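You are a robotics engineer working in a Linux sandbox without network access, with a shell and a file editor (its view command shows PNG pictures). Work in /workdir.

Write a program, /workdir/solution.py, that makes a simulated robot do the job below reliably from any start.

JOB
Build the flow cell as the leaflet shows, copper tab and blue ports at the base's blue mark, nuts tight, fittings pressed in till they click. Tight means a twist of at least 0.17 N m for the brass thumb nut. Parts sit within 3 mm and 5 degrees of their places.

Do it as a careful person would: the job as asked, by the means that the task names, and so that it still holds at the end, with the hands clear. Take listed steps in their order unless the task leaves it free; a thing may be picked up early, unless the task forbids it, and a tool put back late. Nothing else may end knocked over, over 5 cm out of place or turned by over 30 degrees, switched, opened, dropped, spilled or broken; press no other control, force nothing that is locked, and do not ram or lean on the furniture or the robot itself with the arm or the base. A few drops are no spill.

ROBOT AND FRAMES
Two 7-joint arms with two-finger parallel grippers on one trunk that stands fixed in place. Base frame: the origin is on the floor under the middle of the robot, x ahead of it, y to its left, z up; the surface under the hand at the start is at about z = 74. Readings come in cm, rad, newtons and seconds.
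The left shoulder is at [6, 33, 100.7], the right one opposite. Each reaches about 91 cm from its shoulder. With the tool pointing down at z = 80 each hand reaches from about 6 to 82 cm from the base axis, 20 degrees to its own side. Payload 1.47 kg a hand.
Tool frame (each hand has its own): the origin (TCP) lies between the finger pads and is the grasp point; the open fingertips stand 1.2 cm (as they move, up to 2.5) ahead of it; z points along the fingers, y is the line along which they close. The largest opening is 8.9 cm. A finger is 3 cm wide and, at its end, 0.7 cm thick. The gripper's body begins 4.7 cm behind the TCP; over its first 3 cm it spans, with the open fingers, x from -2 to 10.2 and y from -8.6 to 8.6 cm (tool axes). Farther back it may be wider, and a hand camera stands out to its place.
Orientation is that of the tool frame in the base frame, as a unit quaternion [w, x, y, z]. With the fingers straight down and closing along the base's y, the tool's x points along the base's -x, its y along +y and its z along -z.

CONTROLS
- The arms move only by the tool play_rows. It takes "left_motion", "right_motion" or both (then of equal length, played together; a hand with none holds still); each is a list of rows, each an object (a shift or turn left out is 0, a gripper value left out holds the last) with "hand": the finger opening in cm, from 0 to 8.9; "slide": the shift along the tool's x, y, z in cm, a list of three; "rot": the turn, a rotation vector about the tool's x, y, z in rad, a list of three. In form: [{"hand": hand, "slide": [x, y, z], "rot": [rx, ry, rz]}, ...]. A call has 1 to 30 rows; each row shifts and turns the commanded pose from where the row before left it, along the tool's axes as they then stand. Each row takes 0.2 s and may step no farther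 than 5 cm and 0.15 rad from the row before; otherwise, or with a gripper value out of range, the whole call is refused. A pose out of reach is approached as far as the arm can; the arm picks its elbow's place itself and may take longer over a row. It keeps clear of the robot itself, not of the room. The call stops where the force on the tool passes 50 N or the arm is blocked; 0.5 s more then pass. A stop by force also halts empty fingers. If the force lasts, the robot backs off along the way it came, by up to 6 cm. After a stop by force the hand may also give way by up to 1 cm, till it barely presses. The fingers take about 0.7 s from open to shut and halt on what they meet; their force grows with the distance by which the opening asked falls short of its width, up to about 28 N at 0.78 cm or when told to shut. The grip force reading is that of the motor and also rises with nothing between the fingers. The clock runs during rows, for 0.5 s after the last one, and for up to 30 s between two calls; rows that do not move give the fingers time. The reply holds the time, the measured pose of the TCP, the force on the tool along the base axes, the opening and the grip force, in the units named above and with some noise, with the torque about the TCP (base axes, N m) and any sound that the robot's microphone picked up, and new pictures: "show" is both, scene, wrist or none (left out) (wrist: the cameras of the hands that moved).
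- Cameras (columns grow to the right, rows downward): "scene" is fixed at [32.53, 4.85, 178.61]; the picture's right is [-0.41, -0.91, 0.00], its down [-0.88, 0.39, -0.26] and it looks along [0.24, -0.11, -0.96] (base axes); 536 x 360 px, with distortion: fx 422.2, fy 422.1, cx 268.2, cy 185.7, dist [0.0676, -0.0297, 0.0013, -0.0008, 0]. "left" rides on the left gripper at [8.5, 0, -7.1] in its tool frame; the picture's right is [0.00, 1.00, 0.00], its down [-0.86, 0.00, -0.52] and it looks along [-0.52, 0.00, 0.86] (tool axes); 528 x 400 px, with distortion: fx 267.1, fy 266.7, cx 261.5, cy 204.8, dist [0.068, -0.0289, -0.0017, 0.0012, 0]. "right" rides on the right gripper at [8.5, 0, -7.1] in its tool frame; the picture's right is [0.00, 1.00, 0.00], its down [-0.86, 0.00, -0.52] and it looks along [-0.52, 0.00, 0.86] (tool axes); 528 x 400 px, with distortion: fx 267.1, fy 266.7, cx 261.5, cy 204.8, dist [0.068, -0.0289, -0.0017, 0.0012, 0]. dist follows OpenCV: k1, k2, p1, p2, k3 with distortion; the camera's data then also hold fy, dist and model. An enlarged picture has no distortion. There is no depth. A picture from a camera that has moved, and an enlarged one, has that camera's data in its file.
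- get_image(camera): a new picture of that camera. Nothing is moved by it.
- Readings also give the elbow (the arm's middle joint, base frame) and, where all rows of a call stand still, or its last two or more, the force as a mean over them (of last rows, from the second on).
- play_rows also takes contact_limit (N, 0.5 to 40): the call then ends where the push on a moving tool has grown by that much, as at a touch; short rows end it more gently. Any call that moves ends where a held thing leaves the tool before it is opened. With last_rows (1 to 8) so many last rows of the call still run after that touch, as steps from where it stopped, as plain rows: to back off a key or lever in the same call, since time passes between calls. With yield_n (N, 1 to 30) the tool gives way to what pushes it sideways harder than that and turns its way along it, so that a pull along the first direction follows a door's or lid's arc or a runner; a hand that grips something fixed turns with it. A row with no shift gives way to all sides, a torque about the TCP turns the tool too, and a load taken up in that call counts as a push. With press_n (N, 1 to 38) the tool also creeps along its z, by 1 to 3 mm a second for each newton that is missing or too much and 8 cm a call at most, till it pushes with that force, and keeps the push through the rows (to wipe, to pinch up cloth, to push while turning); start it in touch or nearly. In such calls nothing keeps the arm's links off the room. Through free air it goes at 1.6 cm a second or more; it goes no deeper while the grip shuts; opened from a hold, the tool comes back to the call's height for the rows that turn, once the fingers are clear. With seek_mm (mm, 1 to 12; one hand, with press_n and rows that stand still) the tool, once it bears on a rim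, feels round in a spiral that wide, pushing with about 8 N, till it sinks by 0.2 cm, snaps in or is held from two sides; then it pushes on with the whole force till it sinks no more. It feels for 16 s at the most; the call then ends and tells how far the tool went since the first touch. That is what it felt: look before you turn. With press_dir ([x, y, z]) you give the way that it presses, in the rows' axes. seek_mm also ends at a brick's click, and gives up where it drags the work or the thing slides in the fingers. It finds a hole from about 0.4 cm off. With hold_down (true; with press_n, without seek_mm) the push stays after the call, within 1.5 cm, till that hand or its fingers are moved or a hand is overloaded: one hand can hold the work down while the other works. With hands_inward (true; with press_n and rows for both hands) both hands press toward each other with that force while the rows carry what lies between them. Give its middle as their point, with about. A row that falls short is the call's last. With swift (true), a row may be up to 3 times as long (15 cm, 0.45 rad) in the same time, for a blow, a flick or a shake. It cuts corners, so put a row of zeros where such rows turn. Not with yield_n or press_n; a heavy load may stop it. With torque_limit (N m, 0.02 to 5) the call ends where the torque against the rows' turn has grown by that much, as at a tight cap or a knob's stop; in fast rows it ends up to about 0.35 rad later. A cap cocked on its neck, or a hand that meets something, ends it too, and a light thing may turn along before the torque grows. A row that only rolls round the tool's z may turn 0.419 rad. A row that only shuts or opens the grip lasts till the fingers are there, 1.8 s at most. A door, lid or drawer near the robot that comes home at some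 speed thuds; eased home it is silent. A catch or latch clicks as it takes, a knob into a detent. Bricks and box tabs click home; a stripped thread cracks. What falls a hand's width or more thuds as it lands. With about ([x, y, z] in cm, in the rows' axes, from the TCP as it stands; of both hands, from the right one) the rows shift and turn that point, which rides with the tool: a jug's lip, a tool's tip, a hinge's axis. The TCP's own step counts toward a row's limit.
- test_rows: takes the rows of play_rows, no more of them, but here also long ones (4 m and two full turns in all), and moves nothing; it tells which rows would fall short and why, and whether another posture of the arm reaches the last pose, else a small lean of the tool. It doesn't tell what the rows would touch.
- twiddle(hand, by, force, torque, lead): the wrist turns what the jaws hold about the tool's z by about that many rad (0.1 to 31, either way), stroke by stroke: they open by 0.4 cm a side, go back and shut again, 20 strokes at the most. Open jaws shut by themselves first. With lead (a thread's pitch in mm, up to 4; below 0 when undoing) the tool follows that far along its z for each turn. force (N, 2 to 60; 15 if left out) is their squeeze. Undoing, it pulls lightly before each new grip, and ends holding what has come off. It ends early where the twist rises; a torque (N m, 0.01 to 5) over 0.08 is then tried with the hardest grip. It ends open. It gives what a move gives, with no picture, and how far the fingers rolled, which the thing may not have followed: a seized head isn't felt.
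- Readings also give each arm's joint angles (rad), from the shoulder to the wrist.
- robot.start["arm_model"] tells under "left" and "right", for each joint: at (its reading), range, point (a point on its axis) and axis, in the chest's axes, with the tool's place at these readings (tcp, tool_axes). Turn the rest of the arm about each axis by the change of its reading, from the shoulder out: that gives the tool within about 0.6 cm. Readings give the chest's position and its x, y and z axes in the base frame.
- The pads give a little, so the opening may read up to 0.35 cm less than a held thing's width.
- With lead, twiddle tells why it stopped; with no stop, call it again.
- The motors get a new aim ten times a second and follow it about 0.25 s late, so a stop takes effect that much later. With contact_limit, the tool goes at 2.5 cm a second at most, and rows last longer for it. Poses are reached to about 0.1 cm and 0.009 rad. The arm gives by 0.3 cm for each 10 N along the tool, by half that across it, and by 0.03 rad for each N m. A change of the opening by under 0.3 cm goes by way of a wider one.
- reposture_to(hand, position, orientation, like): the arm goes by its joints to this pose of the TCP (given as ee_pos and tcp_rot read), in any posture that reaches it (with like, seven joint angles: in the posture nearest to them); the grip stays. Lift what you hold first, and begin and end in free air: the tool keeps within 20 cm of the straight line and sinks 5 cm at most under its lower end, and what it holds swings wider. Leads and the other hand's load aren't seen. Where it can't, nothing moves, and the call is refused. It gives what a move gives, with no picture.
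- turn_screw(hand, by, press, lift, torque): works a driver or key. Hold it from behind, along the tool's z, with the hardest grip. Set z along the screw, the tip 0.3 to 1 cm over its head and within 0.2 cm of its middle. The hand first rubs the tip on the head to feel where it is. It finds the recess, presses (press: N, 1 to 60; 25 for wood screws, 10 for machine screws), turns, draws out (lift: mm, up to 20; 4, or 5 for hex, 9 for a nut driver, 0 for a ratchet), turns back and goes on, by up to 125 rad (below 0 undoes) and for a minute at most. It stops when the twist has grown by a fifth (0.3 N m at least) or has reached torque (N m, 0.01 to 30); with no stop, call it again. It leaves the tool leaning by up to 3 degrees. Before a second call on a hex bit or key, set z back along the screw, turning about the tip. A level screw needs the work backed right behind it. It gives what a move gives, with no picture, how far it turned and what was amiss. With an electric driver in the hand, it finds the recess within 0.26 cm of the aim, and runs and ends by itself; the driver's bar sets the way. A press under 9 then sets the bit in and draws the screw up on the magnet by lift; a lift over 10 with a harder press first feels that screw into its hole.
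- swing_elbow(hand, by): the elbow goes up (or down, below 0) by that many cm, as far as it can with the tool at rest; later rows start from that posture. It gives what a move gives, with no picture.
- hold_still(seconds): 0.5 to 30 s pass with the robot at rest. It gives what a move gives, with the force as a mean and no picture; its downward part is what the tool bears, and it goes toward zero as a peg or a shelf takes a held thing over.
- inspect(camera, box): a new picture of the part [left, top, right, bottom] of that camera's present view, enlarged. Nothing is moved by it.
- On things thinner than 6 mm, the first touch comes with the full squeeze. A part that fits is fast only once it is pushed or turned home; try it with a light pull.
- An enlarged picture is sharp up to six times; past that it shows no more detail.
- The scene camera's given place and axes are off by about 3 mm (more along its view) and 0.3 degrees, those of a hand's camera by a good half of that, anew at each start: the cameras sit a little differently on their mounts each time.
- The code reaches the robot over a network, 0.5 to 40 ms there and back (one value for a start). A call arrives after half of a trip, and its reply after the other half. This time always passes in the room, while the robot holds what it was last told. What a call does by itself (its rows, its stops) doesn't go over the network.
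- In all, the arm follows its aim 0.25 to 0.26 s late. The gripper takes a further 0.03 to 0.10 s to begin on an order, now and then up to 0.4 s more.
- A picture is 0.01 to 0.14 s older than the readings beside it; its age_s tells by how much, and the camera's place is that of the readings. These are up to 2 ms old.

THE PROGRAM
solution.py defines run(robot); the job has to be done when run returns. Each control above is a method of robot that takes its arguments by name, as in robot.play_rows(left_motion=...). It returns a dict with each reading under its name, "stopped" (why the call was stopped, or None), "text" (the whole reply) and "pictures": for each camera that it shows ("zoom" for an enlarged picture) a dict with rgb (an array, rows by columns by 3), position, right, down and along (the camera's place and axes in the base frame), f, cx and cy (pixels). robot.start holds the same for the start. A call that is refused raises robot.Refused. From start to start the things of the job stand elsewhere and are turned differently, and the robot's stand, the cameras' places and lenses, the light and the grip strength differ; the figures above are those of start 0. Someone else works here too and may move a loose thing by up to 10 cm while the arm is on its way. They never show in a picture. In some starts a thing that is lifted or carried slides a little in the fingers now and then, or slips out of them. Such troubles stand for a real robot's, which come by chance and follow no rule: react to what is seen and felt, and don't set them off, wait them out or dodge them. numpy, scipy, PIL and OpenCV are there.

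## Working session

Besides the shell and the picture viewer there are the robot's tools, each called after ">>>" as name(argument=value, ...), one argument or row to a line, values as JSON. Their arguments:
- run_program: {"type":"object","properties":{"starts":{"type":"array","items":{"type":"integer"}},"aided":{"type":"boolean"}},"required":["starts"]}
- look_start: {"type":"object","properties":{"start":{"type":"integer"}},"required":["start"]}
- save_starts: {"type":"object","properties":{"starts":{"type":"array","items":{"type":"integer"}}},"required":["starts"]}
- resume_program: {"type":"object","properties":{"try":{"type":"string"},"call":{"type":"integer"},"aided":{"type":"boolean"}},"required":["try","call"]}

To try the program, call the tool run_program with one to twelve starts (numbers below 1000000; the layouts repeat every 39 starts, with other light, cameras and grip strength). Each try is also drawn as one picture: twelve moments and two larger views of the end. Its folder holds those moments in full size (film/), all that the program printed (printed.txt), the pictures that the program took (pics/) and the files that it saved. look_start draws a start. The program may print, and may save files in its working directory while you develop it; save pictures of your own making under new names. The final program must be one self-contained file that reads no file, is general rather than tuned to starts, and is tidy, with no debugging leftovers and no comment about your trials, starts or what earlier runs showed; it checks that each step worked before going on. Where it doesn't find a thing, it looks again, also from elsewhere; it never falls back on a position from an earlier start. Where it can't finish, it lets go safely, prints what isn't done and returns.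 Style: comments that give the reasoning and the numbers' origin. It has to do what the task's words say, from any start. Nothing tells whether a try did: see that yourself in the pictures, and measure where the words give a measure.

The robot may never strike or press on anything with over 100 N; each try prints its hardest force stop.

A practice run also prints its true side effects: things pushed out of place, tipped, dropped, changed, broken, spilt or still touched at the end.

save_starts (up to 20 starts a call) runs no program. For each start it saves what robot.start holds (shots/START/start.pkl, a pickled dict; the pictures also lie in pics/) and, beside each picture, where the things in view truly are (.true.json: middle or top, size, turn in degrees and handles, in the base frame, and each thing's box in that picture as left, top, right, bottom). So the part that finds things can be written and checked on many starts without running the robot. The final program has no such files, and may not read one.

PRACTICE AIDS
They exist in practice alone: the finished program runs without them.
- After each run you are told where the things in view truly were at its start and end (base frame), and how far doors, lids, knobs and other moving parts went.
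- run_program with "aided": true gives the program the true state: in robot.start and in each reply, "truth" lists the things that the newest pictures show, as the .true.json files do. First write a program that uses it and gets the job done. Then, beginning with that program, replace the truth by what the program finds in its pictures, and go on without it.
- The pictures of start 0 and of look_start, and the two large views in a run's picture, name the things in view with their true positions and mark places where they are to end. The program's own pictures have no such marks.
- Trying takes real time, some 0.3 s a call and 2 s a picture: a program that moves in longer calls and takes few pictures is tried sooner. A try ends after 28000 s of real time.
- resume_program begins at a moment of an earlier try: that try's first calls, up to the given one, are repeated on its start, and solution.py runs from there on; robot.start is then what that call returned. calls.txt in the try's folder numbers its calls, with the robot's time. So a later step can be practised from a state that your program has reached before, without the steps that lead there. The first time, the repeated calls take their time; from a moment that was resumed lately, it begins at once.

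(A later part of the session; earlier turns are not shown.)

```bash
cd /workdir; cat src/p5*.py src/p6*.py
```

```text
# ---------------------------------------------------------------------------------------------
# An arm: where it can go without touching anything, and its moves
# ---------------------------------------------------------------------------------------------

CAMERA = pose(8.5, 0, -7.1)  # the hand camera in the tool frame: its right, down and forward
CAMERA[:3, :3] = np.array([[0, 1, 0], [-0.8561, 0, -0.5168], [-0.5168, 0, 0.8561]]).T
FOCAL, CENTRE, PICTURE = 267.0, np.array([262, 203]), np.array([528, 400])
TRAVEL = 90.0  # at this height of the TCP a held fitting passes 2 cm over the finished cell


def tool(yaw, pitch=0.0):
    """Fingers down with the camera on the side that yaw points to.  A positive pitch tips the
    fingers toward that side too, which brings the camera up and the wrist back."""
    return pose(yaw=yaw) @ step(turn=(np.pi, 0, 0)) @ step(turn=(0, pitch, 0))


@functools.lru_cache(maxsize=None)
def hand_points(opening):
    """Points on the fingers, and points on the gripper's body, the camera and its cable box."""
    body = Shape().block((0, 0, -5.1), (4.2, 10.2, 2.0)).block((0, 0, -10.5), (7.6, 10.2, 8.8))
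    body.block((7.0, 0, -8.0), (6.6, 2.8, 4.2)).block((-4.6, 0, -10.3), (3.4, 3.2, 5.8))
    return box_points(finger_shape(opening).blocks, 0.45), box_points(body.blocks, 1.0)


class Chain:
    """An arm's joints, as robot.start describes them."""

    def __init__(self, start, name):
        model, chest = start['arm_model'][name], pose(*start['chest position'])
        chest[:3, :3] = np.transpose(start['chest axes'])
        self.rest, self.limits = np.array(model['at']), np.array(model['range'])
        self.points = place(chest, model['point'])
        self.axes = model['axis'] @ chest[:3, :3].T / np.linalg.norm(model['axis'], axis=1)[:, None]
        self.tool = pose(*model['tcp'])
        self.tool[:3, :3] = Rotation.from_matrix(np.transpose(model['tool_axes'])).as_matrix()
        self.tool, self.side = chest @ self.tool, 1 if name == 'left' else -1

    def forward(self, angles):
        """The tool's pose, and each joint's place and axis."""
        T, points, axes = np.eye(4), np.zeros((7, 3)), np.zeros((7, 3))
        for i, (point, axis) in enumerate(zip(self.points, self.axes)):
            points[i], axes[i] = T[:3, :3] @ point + T[:3, 3], T[:3, :3] @ axis
            T[:3, :3] = cv2.Rodrigues(axes[i] * (angles[i] - self.rest[i]))[0] @ T[:3, :3]
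            T[:3, 3] = points[i] - T[:3, :3] @ point
        return T @ self.tool, points, axes

    def solve(self, T, swivel):
        """Joint angles for a tool pose with the elbow up and joint 3 given, or None."""
        wrist = place(T, (0, 0, -24.7)) - self.points[0]
        if np.linalg.norm(wrist) > 76:
            return None
        bend = np.interp(np.linalg.norm(wrist), [20, 60, 74], [2.8, 1.4, 0.6])
        angles = np.array([-self.side * np.arctan2(wrist[1], wrist[0]), 1.5 - 0.8 * bend, swivel, bend, 0, 1.2, 0])
        for turn in range(30):
            S, points, axes = self.forward(angles)
            if turn == 0:
                roll = S[:3, :3].T @ T[:3, :3]
                angles[6] = np.arctan2(roll[1, 0] - roll[0, 1], roll[0, 0] + roll[1, 1])
                continue
            miss = np.r_[T[:3, 3] - S[:3, 3], 30 * cv2.Rodrigues(T[:3, :3] @ S[:3, :3].T)[0][:, 0]]
            if miss @ miss < 1e-3:
                break
            J = np.r_[np.cross(axes, S[:3, 3] - points).T, 30 * axes.T] * [1, 1, 0, 1, 1, 1, 1]
            change = J.T @ np.linalg.solve(J @ J.T + 2 * np.eye(6), miss)
            angles += change * min(1, 0.4 / np.abs(change).max())
            angles[3] = max(angles[3], 0.5)  # at about 0.4 the arm is stretched straight
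        else:
            return None
        angles[6] = wrap(angles[6])
        return angles if self.allows(angles) else None

    def allows(self, angles):
        """Near a straight elbow or wrist, small moves of the tool need large turns of the joints."""
        spare = np.minimum(angles - self.limits[:, 0], self.limits[:, 1] - angles)
        return spare[:6].min() > 0.25 and spare[6] > 0.15 and angles[3] > 0.7 and abs(angles[5]) > 0.25

    def balls(self, angles):
        """Centres and radii of balls that cover the arm (sized in pictures from the other hand)."""
        T, P, A = self.forward(angles)
        forearm = [P[4] + self.side * reach * A[4] for reach in (12, 20, 28)]  # axes are mirrored
        across = [P[3] + side * A[3] for side in (-7, -2, 2)] + [P[4] + side * A[5] for side in (-4.5, 1)]
        centres = [(P[1] + P[2]) / 2, P[2], *forearm, forearm[2] - 7 * A[3], forearm[0] - 4 * A[5],
                   *across, P[6], place(T, (0, 0, -23))]
        return np.array(centres), 5.5

    def gap(self, angles, blocks):
        centres, radius = self.balls(angles)
        return min(distances(centres, blocks, 12.0).min(), centres[:, 2].min() - TABLE) - radius


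def hand_gap(T, opening, blocks):
    """The least gap between the hand and anything else; the body gets 0.5 cm more."""
    fingers, body = (place(T, points) for points in hand_points(round(opening, 1)))
    return min(distances(fingers, blocks).min(), distances(body, blocks).min() - 0.5,
               body[:, 2].min() - TABLE - 0.5)


def overhang(T, opening):
    """How far the fingers would reach into the bench."""
    return max(0.0, TABLE - place(T, hand_points(round(opening, 1))[0])[:, 2].min())


def drawn_back(T, by):
    """A tool pose moved as nearly upward as the fingers can slide off what lies between them."""
    return step(by * unit(UP - T[2, 1] * T[:3, 1])) @ T


def opening_for(width, letting_go=False):
    """The least opening that allows for the errors of a picture, or that frees a thing."""
    return width + (0.8 if not letting_go else 1.0 if width > 2 else 0.45)


class Arm:
    """The moves of one arm.  Through free air it goes by its joints along a checked way; near
    things it goes in straight lines, which it keeps to about 0.03 cm when it may yield."""

    def __init__(self, robot, name, rest, last_seen):
        self.robot, self.name, self.rest, self.last_seen = robot, name, rest, last_seen
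        self.chain, self.mount = Chain(robot.start, name), np.eye(4)
        self.load, self.span = None, 0.0  # what the fingers hold, posed in the tool frame; its width
        self.sounds = []
        self.read(robot.start)

    def read(self, reply):
        w, x, y, z = reply[self.name + '_tcp_rot']
        self.T = pose(*reply[self.name + '_ee_pos'])
        self.T[:3, :3] = Rotation.from_quat([x, y, z, w]).as_matrix()
        self.angles = np.array(reply[self.name + '_joint angles'])
        self.opening, self.stopped = reply[self.name + '_width'], reply['stopped']
        self.text = reply['text']
        for line in self.text.splitlines():
            self.sounds += re.findall('snap|click|pop', line) if line.startswith('heard') else []
        if self.load and (self.opening < self.span - 0.5 or 'left the tool' in self.text):
            lost, self.load = self.held(), None
            self.last_seen[lost.kind] = lost.T
            raise Trouble(f'the {lost.kind.name} is no longer in the {self.name} hand')

    def held(self):
        return Thing(self.load.kind, self.T @ self.load.T)

    def call(self, control, **arguments):
        try:
            self.read(getattr(self.robot, control)(**arguments))
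        except self.robot.Refused as refusal:
            raise Refusal(f'{control} was refused: {refusal}') from refusal

    def play(self, rows, **options):
        self.call('play_rows', **{self.name + '_motion': rows}, **options)

    def grip(self, opening):
        self.play([{'hand': float(np.clip(opening, 0, 8.9))}])

    def pinch(self, width, name):
        """Shuts far enough for the full squeeze; what is left to shut shows if the thing is lost."""
        self.span = width
        self.grip(width - 0.8)
        if abs(self.opening - width) > 0.35:
            raise Trouble(f'the fingers closed to {self.opening} cm on the {name}')

    def release(self):
        width, self.load, self.span = max(self.span, self.opening), None, 0.0
        self.grip(opening_for(width, letting_go=True))
        self.slide(drawn_back(self.T, 3), pace=0.5)
        self.rise()

    def slide(self, T, pace=1.6, guard=None, give=10):
        """Goes straight to a pose, by pace cm a row.  With a guard (N) it ends at a touch, and
        tells whether there was one."""
        way = difference(self.T, T)
        count = int(max(np.linalg.norm(way[:3]) / pace, np.linalg.norm(way[3:]) / 0.08)) + 1
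        rows = [{'slide': (way[:3] @ step(turn=way[3:] * i / count)[:3, :3] / count).tolist(),
                 'rot': (way[3:] / count).tolist()} for i in range(count)]
        for first in range(0, count, 30):
            self.play(rows[first:first + 30], yield_n=give, **({'contact_limit': guard} if guard else {}))
            if self.stopped and not guard:
                raise Trouble(f'the {self.name} arm was stopped: {self.stopped}')
            if self.stopped:
                return True
        return False

    def sink(self, z, pace, guard=10, give=2):
        """Goes straight down to a height, or until it bears, and gives way easily to the sides."""
        return self.slide(at_height(self.T, z), pace, guard, give)

    def press(self, force, **options):
        self.play([{}] * 6, press_n=force, press_dir=(-self.T[2, :3]).tolist(), **options)

    def rise(self, z=TRAVEL):
        if self.load:  # one that is held by its end hangs lower
            z += max(0, self.T[2, 3] - box_points(self.held().blocks(), 1.0)[:, 2].min() - 5)
        if self.T[2, 3] < z - 0.5:
            self.slide(at_height(self.T, z))

    def posture(self, poses, blocks):
        """Joint angles for the first pose, in a posture that keeps off the room in all of them."""
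        for swivel in (0, -0.3, 0.3, -0.6, 0.6, -1.0, 1.0):
            found = []
            for T in poses:
                angles = self.chain.solve(T, swivel)
                if angles is None or self.chain.gap(angles, blocks) < 2.5:
                    break
                found.append(angles)
            else:
                if np.ptp(found, axis=0).max() < 1.0:
                    return found[0]
        return None

    def way(self, goal, blocks):
        """The postures by which the joints can go to another one, clear of everything: none
        where the direct way is free, else two on a way that bows out; None if there is no way."""
        load = box_points(self.load.blocks(), 1.0) if self.load else np.zeros((1, 3))

        def gap(angles):
            T = self.chain.forward(angles)[0]
            carried = place(T, load)
            return min(self.chain.gap(angles, blocks) - 0.5, hand_gap(T, self.opening, blocks),
                       T[2, 3] - TABLE - 12, distances(carried, blocks).min(), carried[:, 2].min() - TABLE - 3)

        start, random = self.angles, np.random.default_rng(0)
        least = min(1.0, gap(start) - 0.2, gap(goal) - 0.2)
        for spread in np.linspace(0, 0.4, 200):
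            bow = spread * random.normal(size=7)
            between = [start + share * (goal - start) + bow for share in (0.1, 0.9) if spread]
            stops = [start, *between, goal]
            if all(self.chain.allows(angles) for angles in between) and all(
                    gap(angles) > least for a, b in zip(stops, stops[1:])
                    for angles in np.linspace(a, b, int(np.abs(b - a).max() / 0.06) + 2)):
                return between
        return None

    def travel(self, T, angles, blocks):
        """Goes to a pose and posture, and tells whether there was a free way."""
        self.rise()
        between = self.way(angles, blocks)
        if between is None:
            return False
        for like in between:
            self.reposture(self.chain.forward(like)[0], like)
        self.reposture(T, angles)
        return True

    def reposture(self, T, angles, halvings=3):
        """One leg of a way.  Where the robot refuses it as a whole, it is gone in halves."""
        x, y, z, w = Rotation.from_matrix(T[:3, :3]).as_quat().tolist()
        try:
            self.call('reposture_to', hand=self.name, position=T[:3, 3].tolist(),
                      orientation=[w, x, y, z], like=angles.tolist())
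        except Refusal:
            if not halvings:
                raise
            middle = (self.angles + angles) / 2
            self.reposture(self.chain.forward(middle)[0], middle, halvings - 1)
            self.reposture(T, angles, halvings - 1)
        if self.stopped:
            raise Trouble(f'the {self.name} arm was stopped: {self.stopped}')

    def go(self, poses, blocks):
        """Goes to the first of some poses that it has room for, and tells whether there was one."""
        for T in poses:
            angles = self.posture([T], blocks) if hand_gap(T, self.opening, blocks) > 1.5 else None
            if angles is not None and self.travel(T, angles, blocks):
                return True
        return False

    def picture(self, box):
        reply = self.robot.inspect(camera=self.name, box=[int(edge) for edge in box])
        return View(reply['pictures']['zoom'], self.mount, finger_shape(self.opening).blocks_at(self.T))

    def look(self, points):
        """An enlarged picture that holds these points, as far as the camera sees them."""
        X = place(inverse(self.T @ CAMERA), points)
        pixels = np.clip(CENTRE + FOCAL * X[:, :2] / np.maximum(X[:, 2:], 1), 0, PICTURE)
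        size = PICTURE * np.clip(((np.ptp(pixels, axis=0) + 16) / PICTURE).max(), 1 / 6, 1)
        corner = np.clip((pixels.min(axis=0) + pixels.max(axis=0) - size) / 2, 0, PICTURE - size)
        return self.picture([*corner, *(corner + size)])


# ---------------------------------------------------------------------------------------------
# Choosing grasps
# ---------------------------------------------------------------------------------------------

# Pitches of the tool in degrees.  A pitched tool reaches up to 14 cm farther.  A thing taken
# lying at 55 degrees is upright at 35 degrees the other way, with the hand just off the bench.
DIRECT, FETCH = (0, 4, 8), (0, 8, 16, 24, 32, 45, 55)
UPRIGHT_REACH = 69.5  # from the shoulder, with the fingers straight down and some bend in the elbow
CLEAR = 0.15          # the gap that the hand keeps in a usual grasp
FLATTEST = np.cos(57 * DEG)  # pitched farther, the gripper's body lies on the bench
GRAZE = -0.1          # the gap still taken once a plan is under way; it is within a picture's error


class Grasp:
    """A tool pose on a thing, with the width between the pads there, how awkward it is, the gap
    that the hand has to keep, and how far the fingers stand out under the thing's foot."""

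    def __init__(self, thing, T, width, cost, margin):
        self.T, self.hold, self.width, self.cost, self.margin = T, inverse(T) @ thing.T, width, cost, margin
        self.under = -place(inverse(self.hold), hand_points(round(width, 1))[0])[:, 2].min()


def is_level(thing):
    return tilt(thing.T) < 1 * DEG


def is_lying(thing):
    return not thing.kind.period and abs(tilt(thing.T) - np.pi / 2) < 12 * DEG


def grasp_pose(point, lowest, yaw, pitch, width):
    """The tool pose with the fingertips' lowest corner at a given height, at which the pads
    meet a thing on a level line that has a given point for its middle."""
    tip, lean, depth = finger_tip(width), abs(pitch) + 1e-9, point[2] - lowest
    behind = min(depth * np.tan(lean), 3.9)
    ahead = min(depth / np.tan(lean), 3.0 / np.cos(lean) - behind)
    along = np.copysign(1, pitch) * (tip * np.sin(lean) - 1.5 * np.cos(lean) + (ahead - behind) / 2)
    z = lowest + tip * np.cos(lean) + 1.5 * np.sin(lean)
    return pose(point[0], point[1], z, yaw) @ pose(x=-along) @ tool(0, pitch)


def usual_grasps(thing, pitches):
    """Grasps across the middle of a level thing, or of a round one on its side.  The least pitch
    that will do is the best."""
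    kind, T = thing.kind, thing.T
    for pitch in {side * pitch * DEG for pitch in pitches for side in (1, -1)}:
        if is_lying(thing):  # also off its middle, for the fingers to pass something or the bench
            points, lowest = kind.middle + np.array([0, 0.3, 0.85, -0.8]), thing.middle()[2] - kind.width / 2 + 0.1
            yaws = np.arctan2(T[1, 2], T[0, 2]) + np.array([0, np.pi])
        elif is_level(thing):
            points = [max(kind.middle, kind.tips + 0.4)]
            lowest = T[2, 3] + kind.tips - (kind.tips > 1) * min(0.4, 1.5 * np.sin(abs(pitch)))
            yaws = heading(T) + np.arange(0, 2 * np.pi - 1e-6, np.pi if kind.period else 15 * DEG)
        else:
            return
        for z, yaw in itertools.product(points, yaws):
            G = grasp_pose(place(T, UP * z), max(lowest, TABLE + 0.02), yaw, pitch, kind.width)
            yield Grasp(thing, G, kind.width, 1.2 * np.sqrt(abs(pitch) / DEG) + 2 * abs(z - points[0]), CLEAR)


def odd_grasps(thing):
    """Any grasp that the fingers can get on a thing that is tilted or hemmed in."""
    kind, T = thing.kind, thing.T
    stances, depths = [(pitch, 0) for pitch in (0, 12, -12, 24, -24, 35, -35, 45, 55)], [0.8, 0.5, 0.33]
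    if kind.period:
        depths.append(0.13)  # a round thing would squirt out of so shallow a grip
    else:
        stances += [(pitch, aside) for pitch in (0, 12) for aside in (-1.0, 1.0)]  # by the edge of the pads
        T = T @ pose(yaw=np.arctan2(T[2, 1], T[2, 0]))  # so that one of its closing lines is level
    for point, axis, width in kind.grips():
        point, axis = place(T, point), T[:3, :3] @ axis
        if abs(axis[2]) > np.sin(47 * DEG):
            continue
        frame, up = pose(*point), unit(UP - axis[2] * axis)
        frame[:3, :3] = np.c_[np.cross(axis, up), axis, up]
        for yaw, (pitch, aside), depth in itertools.product((0, np.pi), stances, depths):
            G = frame @ grasp_pose((0, 0, 0), -depth, yaw, pitch * DEG, width) @ pose(aside)
            hand = place(G, np.concatenate(hand_points(round(opening_for(width), 1))))
            if not overhang(G, width) and distances(hand, thing.blocks()).min() > 0.1:
                # Best are an upright hand, a deep grip near the middle and little to fall when set down.
                grasp = Grasp(thing, G, width, 0.012 * abs(pitch) + 1.5 * abs(axis[2]) + abs(aside), GRAZE / 2)
                grasp.cost += (2 * (0.8 - depth) + 0.25 * np.linalg.norm(point - thing.middle())
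                               + 0.4 * (width != kind.width) + np.clip(grasp.under, 0, 1))
                yield grasp


def on_bench(kind, T):
    """T, raised or lowered so that the thing just touches the bench."""
    return raised(T, TABLE - box_points(kind.shape.blocks_at(T), 0.5)[:, 2].min())


def turned_round(at, attitude=np.eye(4), count=8):
    return [at @ pose(yaw=yaw) @ attitude for yaw in np.arange(count) * 2 * np.pi / count]


def upright_poses(thing, at):
    """On the rails a plate has to lie along them; on the bench any heading will do."""
    return turned_round(at, count=2 if at[2, 3] > TABLE else 8) if thing.kind.period else thing.kind.alike(at)


def halfway_poses(thing, at):
    """For a thing that the hand cannot turn upright in one go: on its side if it is round, else
    tipped so little that it falls flat when it is let go."""
    kind = thing.kind
    if kind.period:
        turns = [step(turn=40 * DEG * np.array(axis)) for axis in ((1, 0, 0), (-1, 0, 0), (0, 1, 0), (0, -1, 0))]
    else:
        level = -np.arctan2(thing.T[2, 1], thing.T[2, 0])
        turns = [step(turn=(0, np.pi / 2, 0)) @ pose(z=-kind.middle, yaw=level + spin)
                 for spin in np.arange(12) * 30 * DEG]
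    return [T for turn in turns for T in turned_round(on_bench(kind, at @ turn) @ inverse(turn), turn)]


def rod_reach(base, arm):
    return max(apart(base @ pose(x, y), pose(*arm.chain.points[0])) for x, y in RODS)


def nearer_place(base, arm, fixtures, parts):
    """Where to draw the base for its rods to be within the arm's reach: not far, not turned by
    much, touching nothing on the way, and leaving the parts round it room for the fingers."""
    outline, choices = box_points(BASE.shape.blocks[:1], 0.6), []

    def gaps(T, things):
        return np.array([distances(place(T, outline), thing.blocks(), 4.0).min() for thing in things])

    least = np.minimum(gaps(base, fixtures + parts) - 0.05, 0.5)
    for length, bearing, turn in itertools.product(np.arange(0.5, 4.6, 0.4), np.arange(120, 285, 15) * DEG,
                                                   np.arange(-24, 25, 8) * DEG):
        way = [pose(share * length * np.cos(bearing), share * length * np.sin(bearing)) @ base
               @ pose(yaw=share * turn) for share in (0.33, 0.67, 1)]
        beyond = max(0, rod_reach(way[-1], arm) - UPRIGHT_REACH)
        if beyond < 0.4 and all((gaps(T, fixtures + parts) > least).all() for T in way):
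            crowding = ((4.0 - gaps(way[-1], parts)) ** 2).sum() + 5 * np.maximum(1 - gaps(way[-1], fixtures), 0).sum()
            choices.append((0.3 * length + abs(turn) + crowding + 20 * beyond, way[-1]))
    if not choices:
        raise Trouble('the base is out of reach and there is no room to draw it nearer')
    return min(choices, key=lambda choice: choice[0])[1]


class Planner:
    """Finds ways to take a thing and put it elsewhere, among the other things as they now stand."""

    def __init__(self, others):
        self.blocks, self.rated = blocks_of(others), {}

    def rate(self, arm, T, opening, margin=CLEAR):
        """What it costs to come down on a tool pose from the height of travel (infinite where that
        cannot be done), and the joint angles up there."""
        key = arm.name, (T.round(2) + 0.0).tobytes(), opening, margin
        if key not in self.rated:
            self.rated[key] = np.inf, None
            over = drawn_back(T, 3.5)
            gap = hand_gap(T, opening, self.blocks) if -T[2, 2] > FLATTEST else -np.inf
            if gap > margin and all(hand_gap(S, opening, self.blocks) > margin for S in (
                    drawn_back(T, 1), drawn_back(T, 2.5), raised(over, 1.5), raised(over, 5.5))):
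                angles = arm.posture([at_height(over, max(TRAVEL, over[2, 3])), T], self.blocks)
                if angles is not None:
                    cost = 2 * max(0, 1 - gap) + 0.3 * abs(angles[2]) + 0.1 * angles[6] ** 2
                    self.rated[key] = cost, angles
        return self.rated[key]

    def put(self, arm, kind, hold, width, targets, margin=CLEAR):
        """The best of some targets for a thing that lies in the tool as hold says, or None.  Where
        the fingers stand out under it, it falls the rest, which a fitting on its spigot does not bear."""
        def cost(target):
            T = target @ inverse(hold)
            fall = 0.15 if kind in FITTINGS.values() and tilt(target) < 0.1 else 1.0
            if -T[2, 2] < FLATTEST or overhang(T, width) > fall:
                return np.inf
            return self.rate(arm, T, opening_for(width, letting_go=True), margin)[0] + overhang(T, width)

        best = min(targets, key=cost, default=None)
        return best if best is not None and cost(best) < np.inf else None

    def transfer(self, kind, grasps, targets, arms):
        """The best arm and grasp with which a thing can be brought to one of the targets, or None."""
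        best, least = None, np.inf
        for grasp, arm in itertools.product(sorted(grasps, key=lambda grasp: grasp.cost), arms):
            cost = grasp.cost + 3 * arms.index(arm)
            if cost < least and any(-target[2, :3] @ grasp.hold[2, :3] > FLATTEST for target in targets):
                cost += self.rate(arm, grasp.T, opening_for(grasp.width), grasp.margin)[0]
                if (cost < least and hand_gap(grasp.T, grasp.width, self.blocks) > GRAZE
                        and self.put(arm, kind, grasp.hold, grasp.width, targets) is not None):
                    best, least = (arm, grasp), cost
        return best

    def free_places(self, thing, slots):
        """Where a thing can be set down upright with room round it, nearest first."""
        kind = thing.kind
        outline = box_points(kind.shape.blocks, 0.8)
        size = np.linalg.norm(outline[:, :2], axis=1).max()
        rails = [raised(slot.T, RAIL_TOP) for slot in slots if kind in PLATES]
        for T in sorted(rails, key=lambda T: apart(T, thing.T)):
            if distances(place(raised(T, 0.25), outline), self.blocks).min() > 0.2:
                yield T
        bench = [pose(x, y, TABLE) for x in range(36, 68, 4) for y in range(-40, 21, 4)]
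        for T in sorted(bench, key=lambda T: apart(T, thing.T)):
            if distances(place(T, [(0, 0, 0.5), (0, 0, 3)]), self.blocks, 12.0).min() > size + 3:
                yield T

    def detour(self, thing, targets, slots, arms):
        """An arm, a grasp and the poses at which to set a thing down, so that the first of the
        arms can go on from there; or None."""
        kind = thing.kind

        def goes_on(T, pitches, goals):
            return self.transfer(kind, usual_grasps(Thing(kind, T), pitches), goals, arms[:1])

        def upright(at):
            return [T for T in upright_poses(thing, at) if not kind.period or goes_on(T, [0], targets)]

        def halfway(at):
            return [T for T in halfway_poses(thing, at) if kind.period or goes_on(T, FETCH[-1:], kind.alike(at))]

        def places(slots, count):
            free = (T for T in self.free_places(thing, slots) if apart(T, thing.T) > 2 or not is_level(thing))
            return itertools.islice((T for T in free if goes_on(T, [0], targets)), count)

        for grasps in (usual_grasps(thing, FETCH), odd_grasps(thing)):
            grasps = list(grasps)
            for stops in itertools.chain(map(upright, places(slots, 4)), map(upright, places([], 8)),
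                                         map(halfway, places([], 0 if is_level(thing) else 6))) if grasps else []:
                way = self.transfer(kind, grasps, stops, arms)
                if way:
                    return *way, stops
        return None
```

```bash
cd /workdir; cat src/p7*.py
```

```text
# ---------------------------------------------------------------------------------------------
# The bench: what stands where, and how the hands take things and set them down
# ---------------------------------------------------------------------------------------------

# Camera places 44 cm over the bench and the tool's pitch there; each picture covers 52 x 40 cm.
STATIONS = [(44, -33, 15), (60, -31, 15), (72, -32, 24), (68, 5, 22), (58, 6, 15), (44, 5, 15)]


class Bench:
    def __init__(self, robot):
        self.last_seen = {}  # for each kind, where a part of it last went missing
        self.right = Arm(robot, 'right', pose(36, -28, 102) @ tool(0), self.last_seen)
        self.left = Arm(robot, 'left', pose(25, 42, 105) @ tool(-30 * DEG), self.last_seen)
        self.room, self.slots, self.loose, self.base, self.grey = {}, [], [], None, None
        self.built = {}  # the parts in the cell by their index in PARTS, posed in the base's frame
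        self.surveys, self.missing = 0, 0

    def part(self, index):
        return Thing(self.built[index].kind, self.base @ self.built[index].T)

    def cell(self):
        return [] if self.base is None else [Thing(BASE, self.base), *map(self.part, self.built)]

    def things(self, but=None):
        return [t for t in [*self.room.values(), *self.slots, *self.cell(), *self.loose] if t is not but]

    # ----- looking -----

    def park(self, arm):
        if apart(arm.T, arm.rest) > 2 and not arm.go([arm.rest], blocks_of(self.things())):
            raise Trouble(f'the {arm.name} arm has no free way to its place of rest')

    def use(self, arm):
        """Takes the other arm out of this one's way."""
        self.park(self.left if arm is self.right else self.right)

    def go(self, arm, poses):
        self.use(arm)
        if arm.opening < 8.5:  # open fingers hide the least
            arm.grip(8.9)
        return arm.go(poses, blocks_of(self.things()))

    def overview(self, arm, stations):
        """Pictures from high up; in each survey they are taken from somewhat different places."""
        views, (shift, yaw) = [], [(-3, -15 * DEG), (0, 0), (3, 20 * DEG)][self.surveys % 3]
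        for x, y, pitch in stations:
            if self.go(arm, [pose(x + shift, y + aside, 118) @ tool(yaw, pitch * DEG) @ pose(-8.5, 0, 7.1)
                             for aside in (0, 4, 8, 12)]):
                views.append(arm.picture([99, 0, 429, 250]))  # the part that the fingers leave free
        if not views:
            raise Trouble('no place was found to look from')
        return views

    def around(self, T, size):
        """Pictures of a box on the bench from 25 cm, one from each side that the arm gets to."""
        arm, views = self.right, []
        for side in heading(T) + np.arange(4) * np.pi / 2:
            if self.go(arm, [pose(*T[:2, 3], TABLE + 3, side + turn * DEG)
                             @ pose(25 * np.sin(slant * DEG), 0, 25 * np.cos(slant * DEG))
                             @ tool(0, pitch * DEG) @ pose(-8.5, 0, 7.1)
                             for turn in (0, 25, -25, 45, -45) for slant, pitch in ((38, 0), (28, 14), (22, 24))]):
                views.append(arm.look(place(at_height(T, TABLE), patch(0, 0, size[2], size))))
        return views

    def look_at(self, arm, *things):
        """A close picture of some things, from where the hand is."""
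        points = np.concatenate([place(t.T, t.kind.shape.edges[:, 0]) for t in things])
        return [arm.look(np.r_[points + [0.8, 0.8, 0], points - [0.8, 0.8, 0]])]

    def measure(self, views, thing, spread, axes=None):
        """A thing's pose and score in some pictures, with all the others as what may hide it."""
        others = self.things() + [arm.held() for arm in (self.right, self.left) if arm.load]
        others = [t for t in others if t.kind is not thing.kind or not np.allclose(t.T, thing.T, atol=0.01)]
        return Finder(views, self.grey, others).again(thing, np.asarray(spread, float), axes)

    def measure_cell(self, views, spread=level_spread(0.15, 0.015)):
        """Once the end plate is on, it hides most of the base; it has 0.07 cm of play on the rods."""
        scores = []
        if LID in self.built:
            lid = self.measure(views, self.part(LID), spread)
            self.base, spread, scores = at_height(lid.T, TABLE), level_spread(0.04, 0.006), [lid.score]
        base = self.measure(views, self.cell()[0], spread)
        if max(scores + [base.score]) < 0.35:
            raise Trouble('the base is not where it was')
        self.base = base.T

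    def measure_load(self, views, arm):
        """Measures the part in the fingers, and tells whether it has slid there; the pads leave it
        three ways to move.  A small part's size says little about its distance from the camera,
        so it is taken to sit where it was grasped, or straight below, while the picture allows."""
        held = arm.held()
        sideways = 0.03 if held.kind in SMALL else 0.12
        near, far = (self.measure(views, held, [x, 0.06, z, 0.005, turn, 0.005], arm.T)
                     for x, z, turn in ((sideways, 0.12, 0.02), (0.6, 0.6, 0.2)))
        best = far if far.score > near.score + 0.15 else near
        if best.score < 0.35:
            raise Trouble(f'the {held.kind.name} does not sit in the fingers as it should')
        arm.load.T = inverse(arm.T) @ best.T
        return best is far or np.linalg.norm(difference(held.T, best.T)[:3]) > 0.3

    # ----- the survey -----

    def find_fixture(self, kind, found):
        if not found:
            raise Trouble(f'the {kind.name} was not found')
        self.room[kind] = max(found, key=lambda thing: thing.score)

    def study_base(self, views):
        """Finds the bare base and its blue mark, and how the camera sits on its mount."""
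        found = Finder(views, self.grey, self.room.values()).level_things(BASE, TABLE, 4)
        if not found:
            raise Trouble('the base was not found')
        T = max(found, key=lambda thing: thing.score).T
        finder = Finder(self.around(T, (6.5, 4.7, 4.2)) + views, self.grey)
        T = finder.fitted(BASE, T, level_spread(0.3, 0.02)).T
        T, self.right.mount, _ = fit_mount(finder.views, BASE.shape, T, self.right.mount)
        mark, T = max(((finder.blue_mark(S) or 0, S) for S in (T, T @ pose(yaw=np.pi))), key=lambda pair: pair[0])
        if mark < 0.15:
            raise Trouble("the base's blue mark was not seen")
        self.base = T

    def find_cell(self, views):
        """Finds the cell again; it may have been shifted, or a part may have fallen on it.
        Returns the close pictures of it."""
        def refitted(T):
            parts = {index: Thing(part.kind, T @ part.T) for index, part in self.built.items()}
            return Finder(views, self.grey, parts.values()).again(parts.get(LID, Thing(BASE, T)), spread)

        finder, spread = Finder(views, self.grey, self.room.values()), level_spread(0.2, 0.02)
        found = (finder.end_plates(TABLE + LAYERS[LID][1]) if LID in self.built else
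                 finder.level_things(BASE, TABLE, 4))
        places = [at_height(t.T, TABLE) @ pose(yaw=np.pi * (t.T[:2, 0] @ self.base[:2, 0] < 0))
                  for t in found if apart(t.T, self.base) < 12]
        self.base = at_height(max(map(refitted, [self.base, *places]), key=lambda thing: thing.score).T, TABLE)
        close = self.around(self.base, (9, 9, 4.2))
        self.measure_cell(close + views)
        return close

    def find_parts(self, views):
        """The parts that are still to be built in, as far as they stand or lie in a usual way."""
        finder = Finder(views, self.grey, [t for t in self.room.values() if t.kind is not HOLDER] + self.cell())
        wanted, parts = self.wanted(), []

        def seek(kinds, search):
            if any(kind in wanted for kind in kinds):
                parts.extend(finder.keep(search(), wanted))

        seek([END_PLATE], lambda: finder.end_plates(TABLE))
        seek(PLATES, lambda: finder.plates(TABLE + RAIL_TOP) + (finder.plates(TABLE) if self.slots else []))
        self.slots = self.slots or [Thing(SLOT, at_height(t.T, TABLE)) for t in parts if t.kind in PLATES]
        finder.known += self.slots
        holders = [holder for holder in finder.level_things(HOLDER, TABLE, 8) if holder.score > 0.6]
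        self.room.update({HOLDER: holder for holder in finder.keep(holders, [HOLDER])})
        seek([FELT], lambda: finder.felts(TABLE))
        for kind in (NUT, *FITTINGS.values()):
            seek([kind], lambda: finder.round_things(kind))
        return parts

    def wanted(self, found=()):
        """The kinds of the parts that are neither in the cell nor among these."""
        kinds = [kind for index, (kind, _) in enumerate(PARTS) if index not in self.built]
        for thing in found:
            kinds.remove(thing.kind)
        return kinds

    def examine(self, kind, T, reach, views=(), guesses=()):
        """Looks from all sides for a part that may lie in any attitude within reach of a place, and
        notes it.  A match that is off to one side gets a look of its own."""
        self.last_seen[kind] = T
        for _ in range(2):
            views = self.around(pose(*T[:3, 3], 45 * DEG), (min(reach + 4, 9),) * 2 + (3,)) + list(views)
            thing = StrayFinder(views, self.grey, self.things()).stray(kind, T[:3, 3], reach, guesses)
            if thing is None:
                return False
            if apart(thing.T, T) < 5:
                break
            T, reach, guesses = thing.T, 3, [thing.T]
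        thing.T, thing.fallen = settled(thing), True
        self.loose.append(thing)
        return True

    def account_for(self, found, views):
        """Sets what a survey has found against what was known.  Whatever is new, moved or missing
        may have fallen, and its attitude cannot be told from far above."""
        def same(a, b):
            return a.kind is b.kind and apart(a.T, b.T) < 0.5 and abs(tilt(a.T) - tilt(b.T)) < 0.1

        former = self.loose
        self.loose = [t for t in found if any(same(t, old) and not old.fallen for old in former)]
        changed = [t for t in found if t not in self.loose]
        # Those that were there before may be covered now; the look before their grasp will tell.
        for old in former:
            if not old.fallen and old.kind in self.wanted(self.loose + changed) and not any(same(old, t) for t in found):
                self.loose.append(old)
        for thing in changed + [old for old in former if old.fallen]:
            if thing.kind in self.wanted(self.loose) and not any(same(thing, t) for t in self.loose):
                self.examine(thing.kind, thing.T, 3, views, [thing.T])
        for kind in dict.fromkeys(self.wanted(self.loose)):
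            due = [self.base @ spot for part, spot in PARTS[len(self.built):][:1] if part is kind]
            self.examine(kind, self.last_seen.get(kind, self.base), 70, views, due)

    def survey(self):
        """Finds the room, the cell and all parts that are still to be built in."""
        self.surveys += 1
        arm = self.right
        if WALL not in self.room:  # the elbow works close to it; tipping the hand is safe before that
            arm.slide(pose(*arm.T[:3, 3]) @ step(turn=(-15 * DEG, 0, 0)) @ tool(np.pi - 0.2 * (self.surveys - 1)))
            self.find_fixture(WALL, Finder([arm.picture([0, 0, *PICTURE])], None).wall())
        views = self.overview(arm, STATIONS)
        if APPARATUS not in self.room:
            # Most of what the pictures show is bench.
            self.grey = np.median(np.concatenate([v.rgb[::4, ::4].reshape(-1, 3) for v in views]), axis=0)
            self.find_fixture(WALL, Finder(views, self.grey).wall())
            self.find_fixture(LEAFLET, Finder(views, self.grey).leaflet())
            self.find_fixture(APPARATUS, Finder(self.overview(self.left, [(63, 20, 24)]), self.grey).apparatus())
        if self.base is None:
            self.study_base(views)
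            self.loose = self.find_parts(views)
        else:
            close = self.find_cell(views)
            self.account_for(self.find_parts(views), close + views)
        missing, before = self.wanted(self.loose), self.missing
        self.missing = len(missing)
        if len(missing) > before:  # it may be in the way; if it stays unseen, its step will tell
            raise Trouble(f'a {missing[0].name} is not seen')

    # ----- taking and setting down -----

    def choose(self, kind, targets):
        """A part, an arm, a grasp, and where to set it down first if it can't go straight in.
        One that has fallen comes first, since it may be in the way."""
        arms, shoulder = [self.right, self.left], pose(*self.right.chain.points[0])
        things = sorted((t for t in self.loose if t.kind is kind), key=lambda t: apart(t.T, shoulder))
        if not things:
            raise Trouble(f'no {kind.name} was found')
        for fallen in (True, False):
            planners = [(t, Planner(self.things(but=t))) for t in things if t.fallen == fallen]
            for thing, planner in planners:
                way = is_level(thing) and planner.transfer(kind, usual_grasps(thing, DIRECT), targets, arms[:1])
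                if way:
                    return thing, *way, None
            for thing, planner in planners:
                way = planner.detour(thing, targets, self.slots, arms)
                if way:
                    return thing, *way
        raise Trouble(f'there is no room to grasp the {kind.name}')

    def come_over(self, arm, T, opening, but=None):
        """Goes to the height of travel over a tool pose, in a posture that is good down there."""
        self.use(arm)
        angles = Planner(self.things(but)).rate(arm, T, opening, GRAZE)[1]
        if angles is None:
            raise Trouble(f'the {arm.name} hand has no room at {T[:3, 3].round()}')
        over = drawn_back(T, 3.5)
        way = difference(arm.T, at_height(over, arm.T[2, 3]))
        there = np.abs(way * [1, 1, 1, 10, 10, 10]).max() < 1 and np.abs(angles - arm.angles).max() < 0.4
        if not there and not arm.travel(at_height(over, max(TRAVEL, over[2, 3])), angles, blocks_of(self.things())):
            raise Trouble(f'the {arm.name} arm has no free way to {T[:3, 3].round()}')

    def come_down(self, arm, T):
        arm.slide(drawn_back(T, 3.5))
        if arm.slide(T, pace=0.35, guard=5) and arm.T[2, 3] > T[2, 3] + 0.2:
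            raise Trouble(f'the {arm.name} hand met something on its way down')

    def pick(self, arm, thing, grasp):
        T = thing.T @ inverse(grasp.hold)
        self.come_down(arm, T)
        if thing.kind.height < 0.5 and grasp.under < 0.2:
            arm.sink(T[2, 3] - 0.3, 0.05, guard=2.5)  # the pads hold a thin plate only from its very floor
        arm.pinch(grasp.width, thing.kind.name)
        hold = inverse(arm.T) @ thing.T
        hold[1, 3] = grasp.hold[1, 3]  # the fingers have centred it
        arm.load = Thing(thing.kind, hold)
        self.loose.remove(thing)
        arm.slide(raised(arm.T, 1.2), pace=0.3)
        arm.rise()

    def take(self, kind, targets):
        """Ends with a part in the right hand, held so that it can be put at one of the targets."""
        for _ in range(8):
            thing, arm, grasp, stops = self.choose(kind, targets)
            opening = opening_for(grasp.width)
            self.come_over(arm, grasp.T, opening, but=thing)
            roomy = Planner(self.things(but=thing)).rate(arm, grasp.T, opening + 0.5, 0.3)[0] < np.inf
            arm.grip(opening + 0.5 * roomy)
            seen = self.measure(self.look_at(arm, thing), thing, level_spread(0.35, 0.05), pose())
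            if seen.score < 0.4:
                self.loose.remove(thing)
                self.last_seen[kind] = thing.T
                raise Trouble(f'the {kind.name} is not where it was')
            thing.T = seen.T
            T = thing.T @ inverse(grasp.hold)
            gap = hand_gap(T, arm.opening, blocks_of(self.things(but=thing)))
            if apart(T, grasp.T) < 0.7 and gap > max(grasp.margin - CLEAR, GRAZE):
                self.pick(arm, thing, grasp)
                if stops is None:
                    return
                thing = self.set_down(arm, stops, sure=is_level(thing))
                if thing.fallen:
                    self.loose.remove(thing)
                    if not self.examine(kind, thing.T, 6, guesses=[thing.T]):
                        raise Trouble(f'the {kind.name} is not where it was set down')
        raise Trouble(f'the {kind.name} could not be brought within reach')

    def carry_over(self, arm, targets):
        """Carries the load over the best of some targets, which it returns."""
        target = Planner(self.things()).put(arm, arm.load.kind, arm.load.T, arm.span, targets, GRAZE)
        if target is None:
            raise Trouble(f'the {arm.load.kind.name} cannot be put down as it is held')
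        self.come_over(arm, target @ inverse(arm.load.T), opening_for(arm.span, letting_go=True))
        return target

    def set_down(self, arm, targets, sure=False):
        """Returns the part, marked as fallen unless it is sure to stay just as it is put."""
        target = self.carry_over(arm, targets)
        try:
            slid = self.measure_load(self.look_at(arm, arm.held()), arm)
        except Trouble:  # however it hangs, the descent ends where it touches
            slid = True
        target = self.carry_over(arm, targets) if slid else target
        put = target @ inverse(arm.load.T)
        put = raised(put, overhang(put, arm.span))
        arm.slide(raised(put, 6))
        if not arm.slide(raised(put, 0.7), pace=0.45, guard=4):
            arm.slide(raised(put, -0.5), pace=0.07, guard=2.5)
        thing = Thing(arm.load.kind, target)
        thing.fallen = slid or not sure
        self.loose.append(thing)
        arm.release()
        return thing

    def get_clear(self):
        """Sets down what the hands hold, upright if that can be done, and lifts them."""
        for arm in (self.right, self.left):
            if arm.load:
                arm.rise()
                held, planner = arm.held(), Planner(self.things())

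                def as_held(thing, at):
                    T = on_bench(thing.kind, pose(*at[:2, 3] - thing.T[:2, 3]) @ thing.T)
                    return turned_round(at, inverse(at) @ raised(T, overhang(T @ inverse(arm.load.T), arm.span)))

                for poses, slots in ((upright_poses, self.slots), (halfway_poses, []), (as_held, [])):
                    targets = [T for at in itertools.islice(planner.free_places(held, slots), 5) for T in poses(held, at)]
                    if planner.put(arm, held.kind, arm.load.T, arm.span, targets, GRAZE) is not None:
                        break
                self.set_down(arm, targets)
            if arm.span:
                arm.release()
            if arm.T[2, 3] < TRAVEL - 3:
                arm.slide(drawn_back(arm.T, 3), pace=0.5)
            arm.rise()
```

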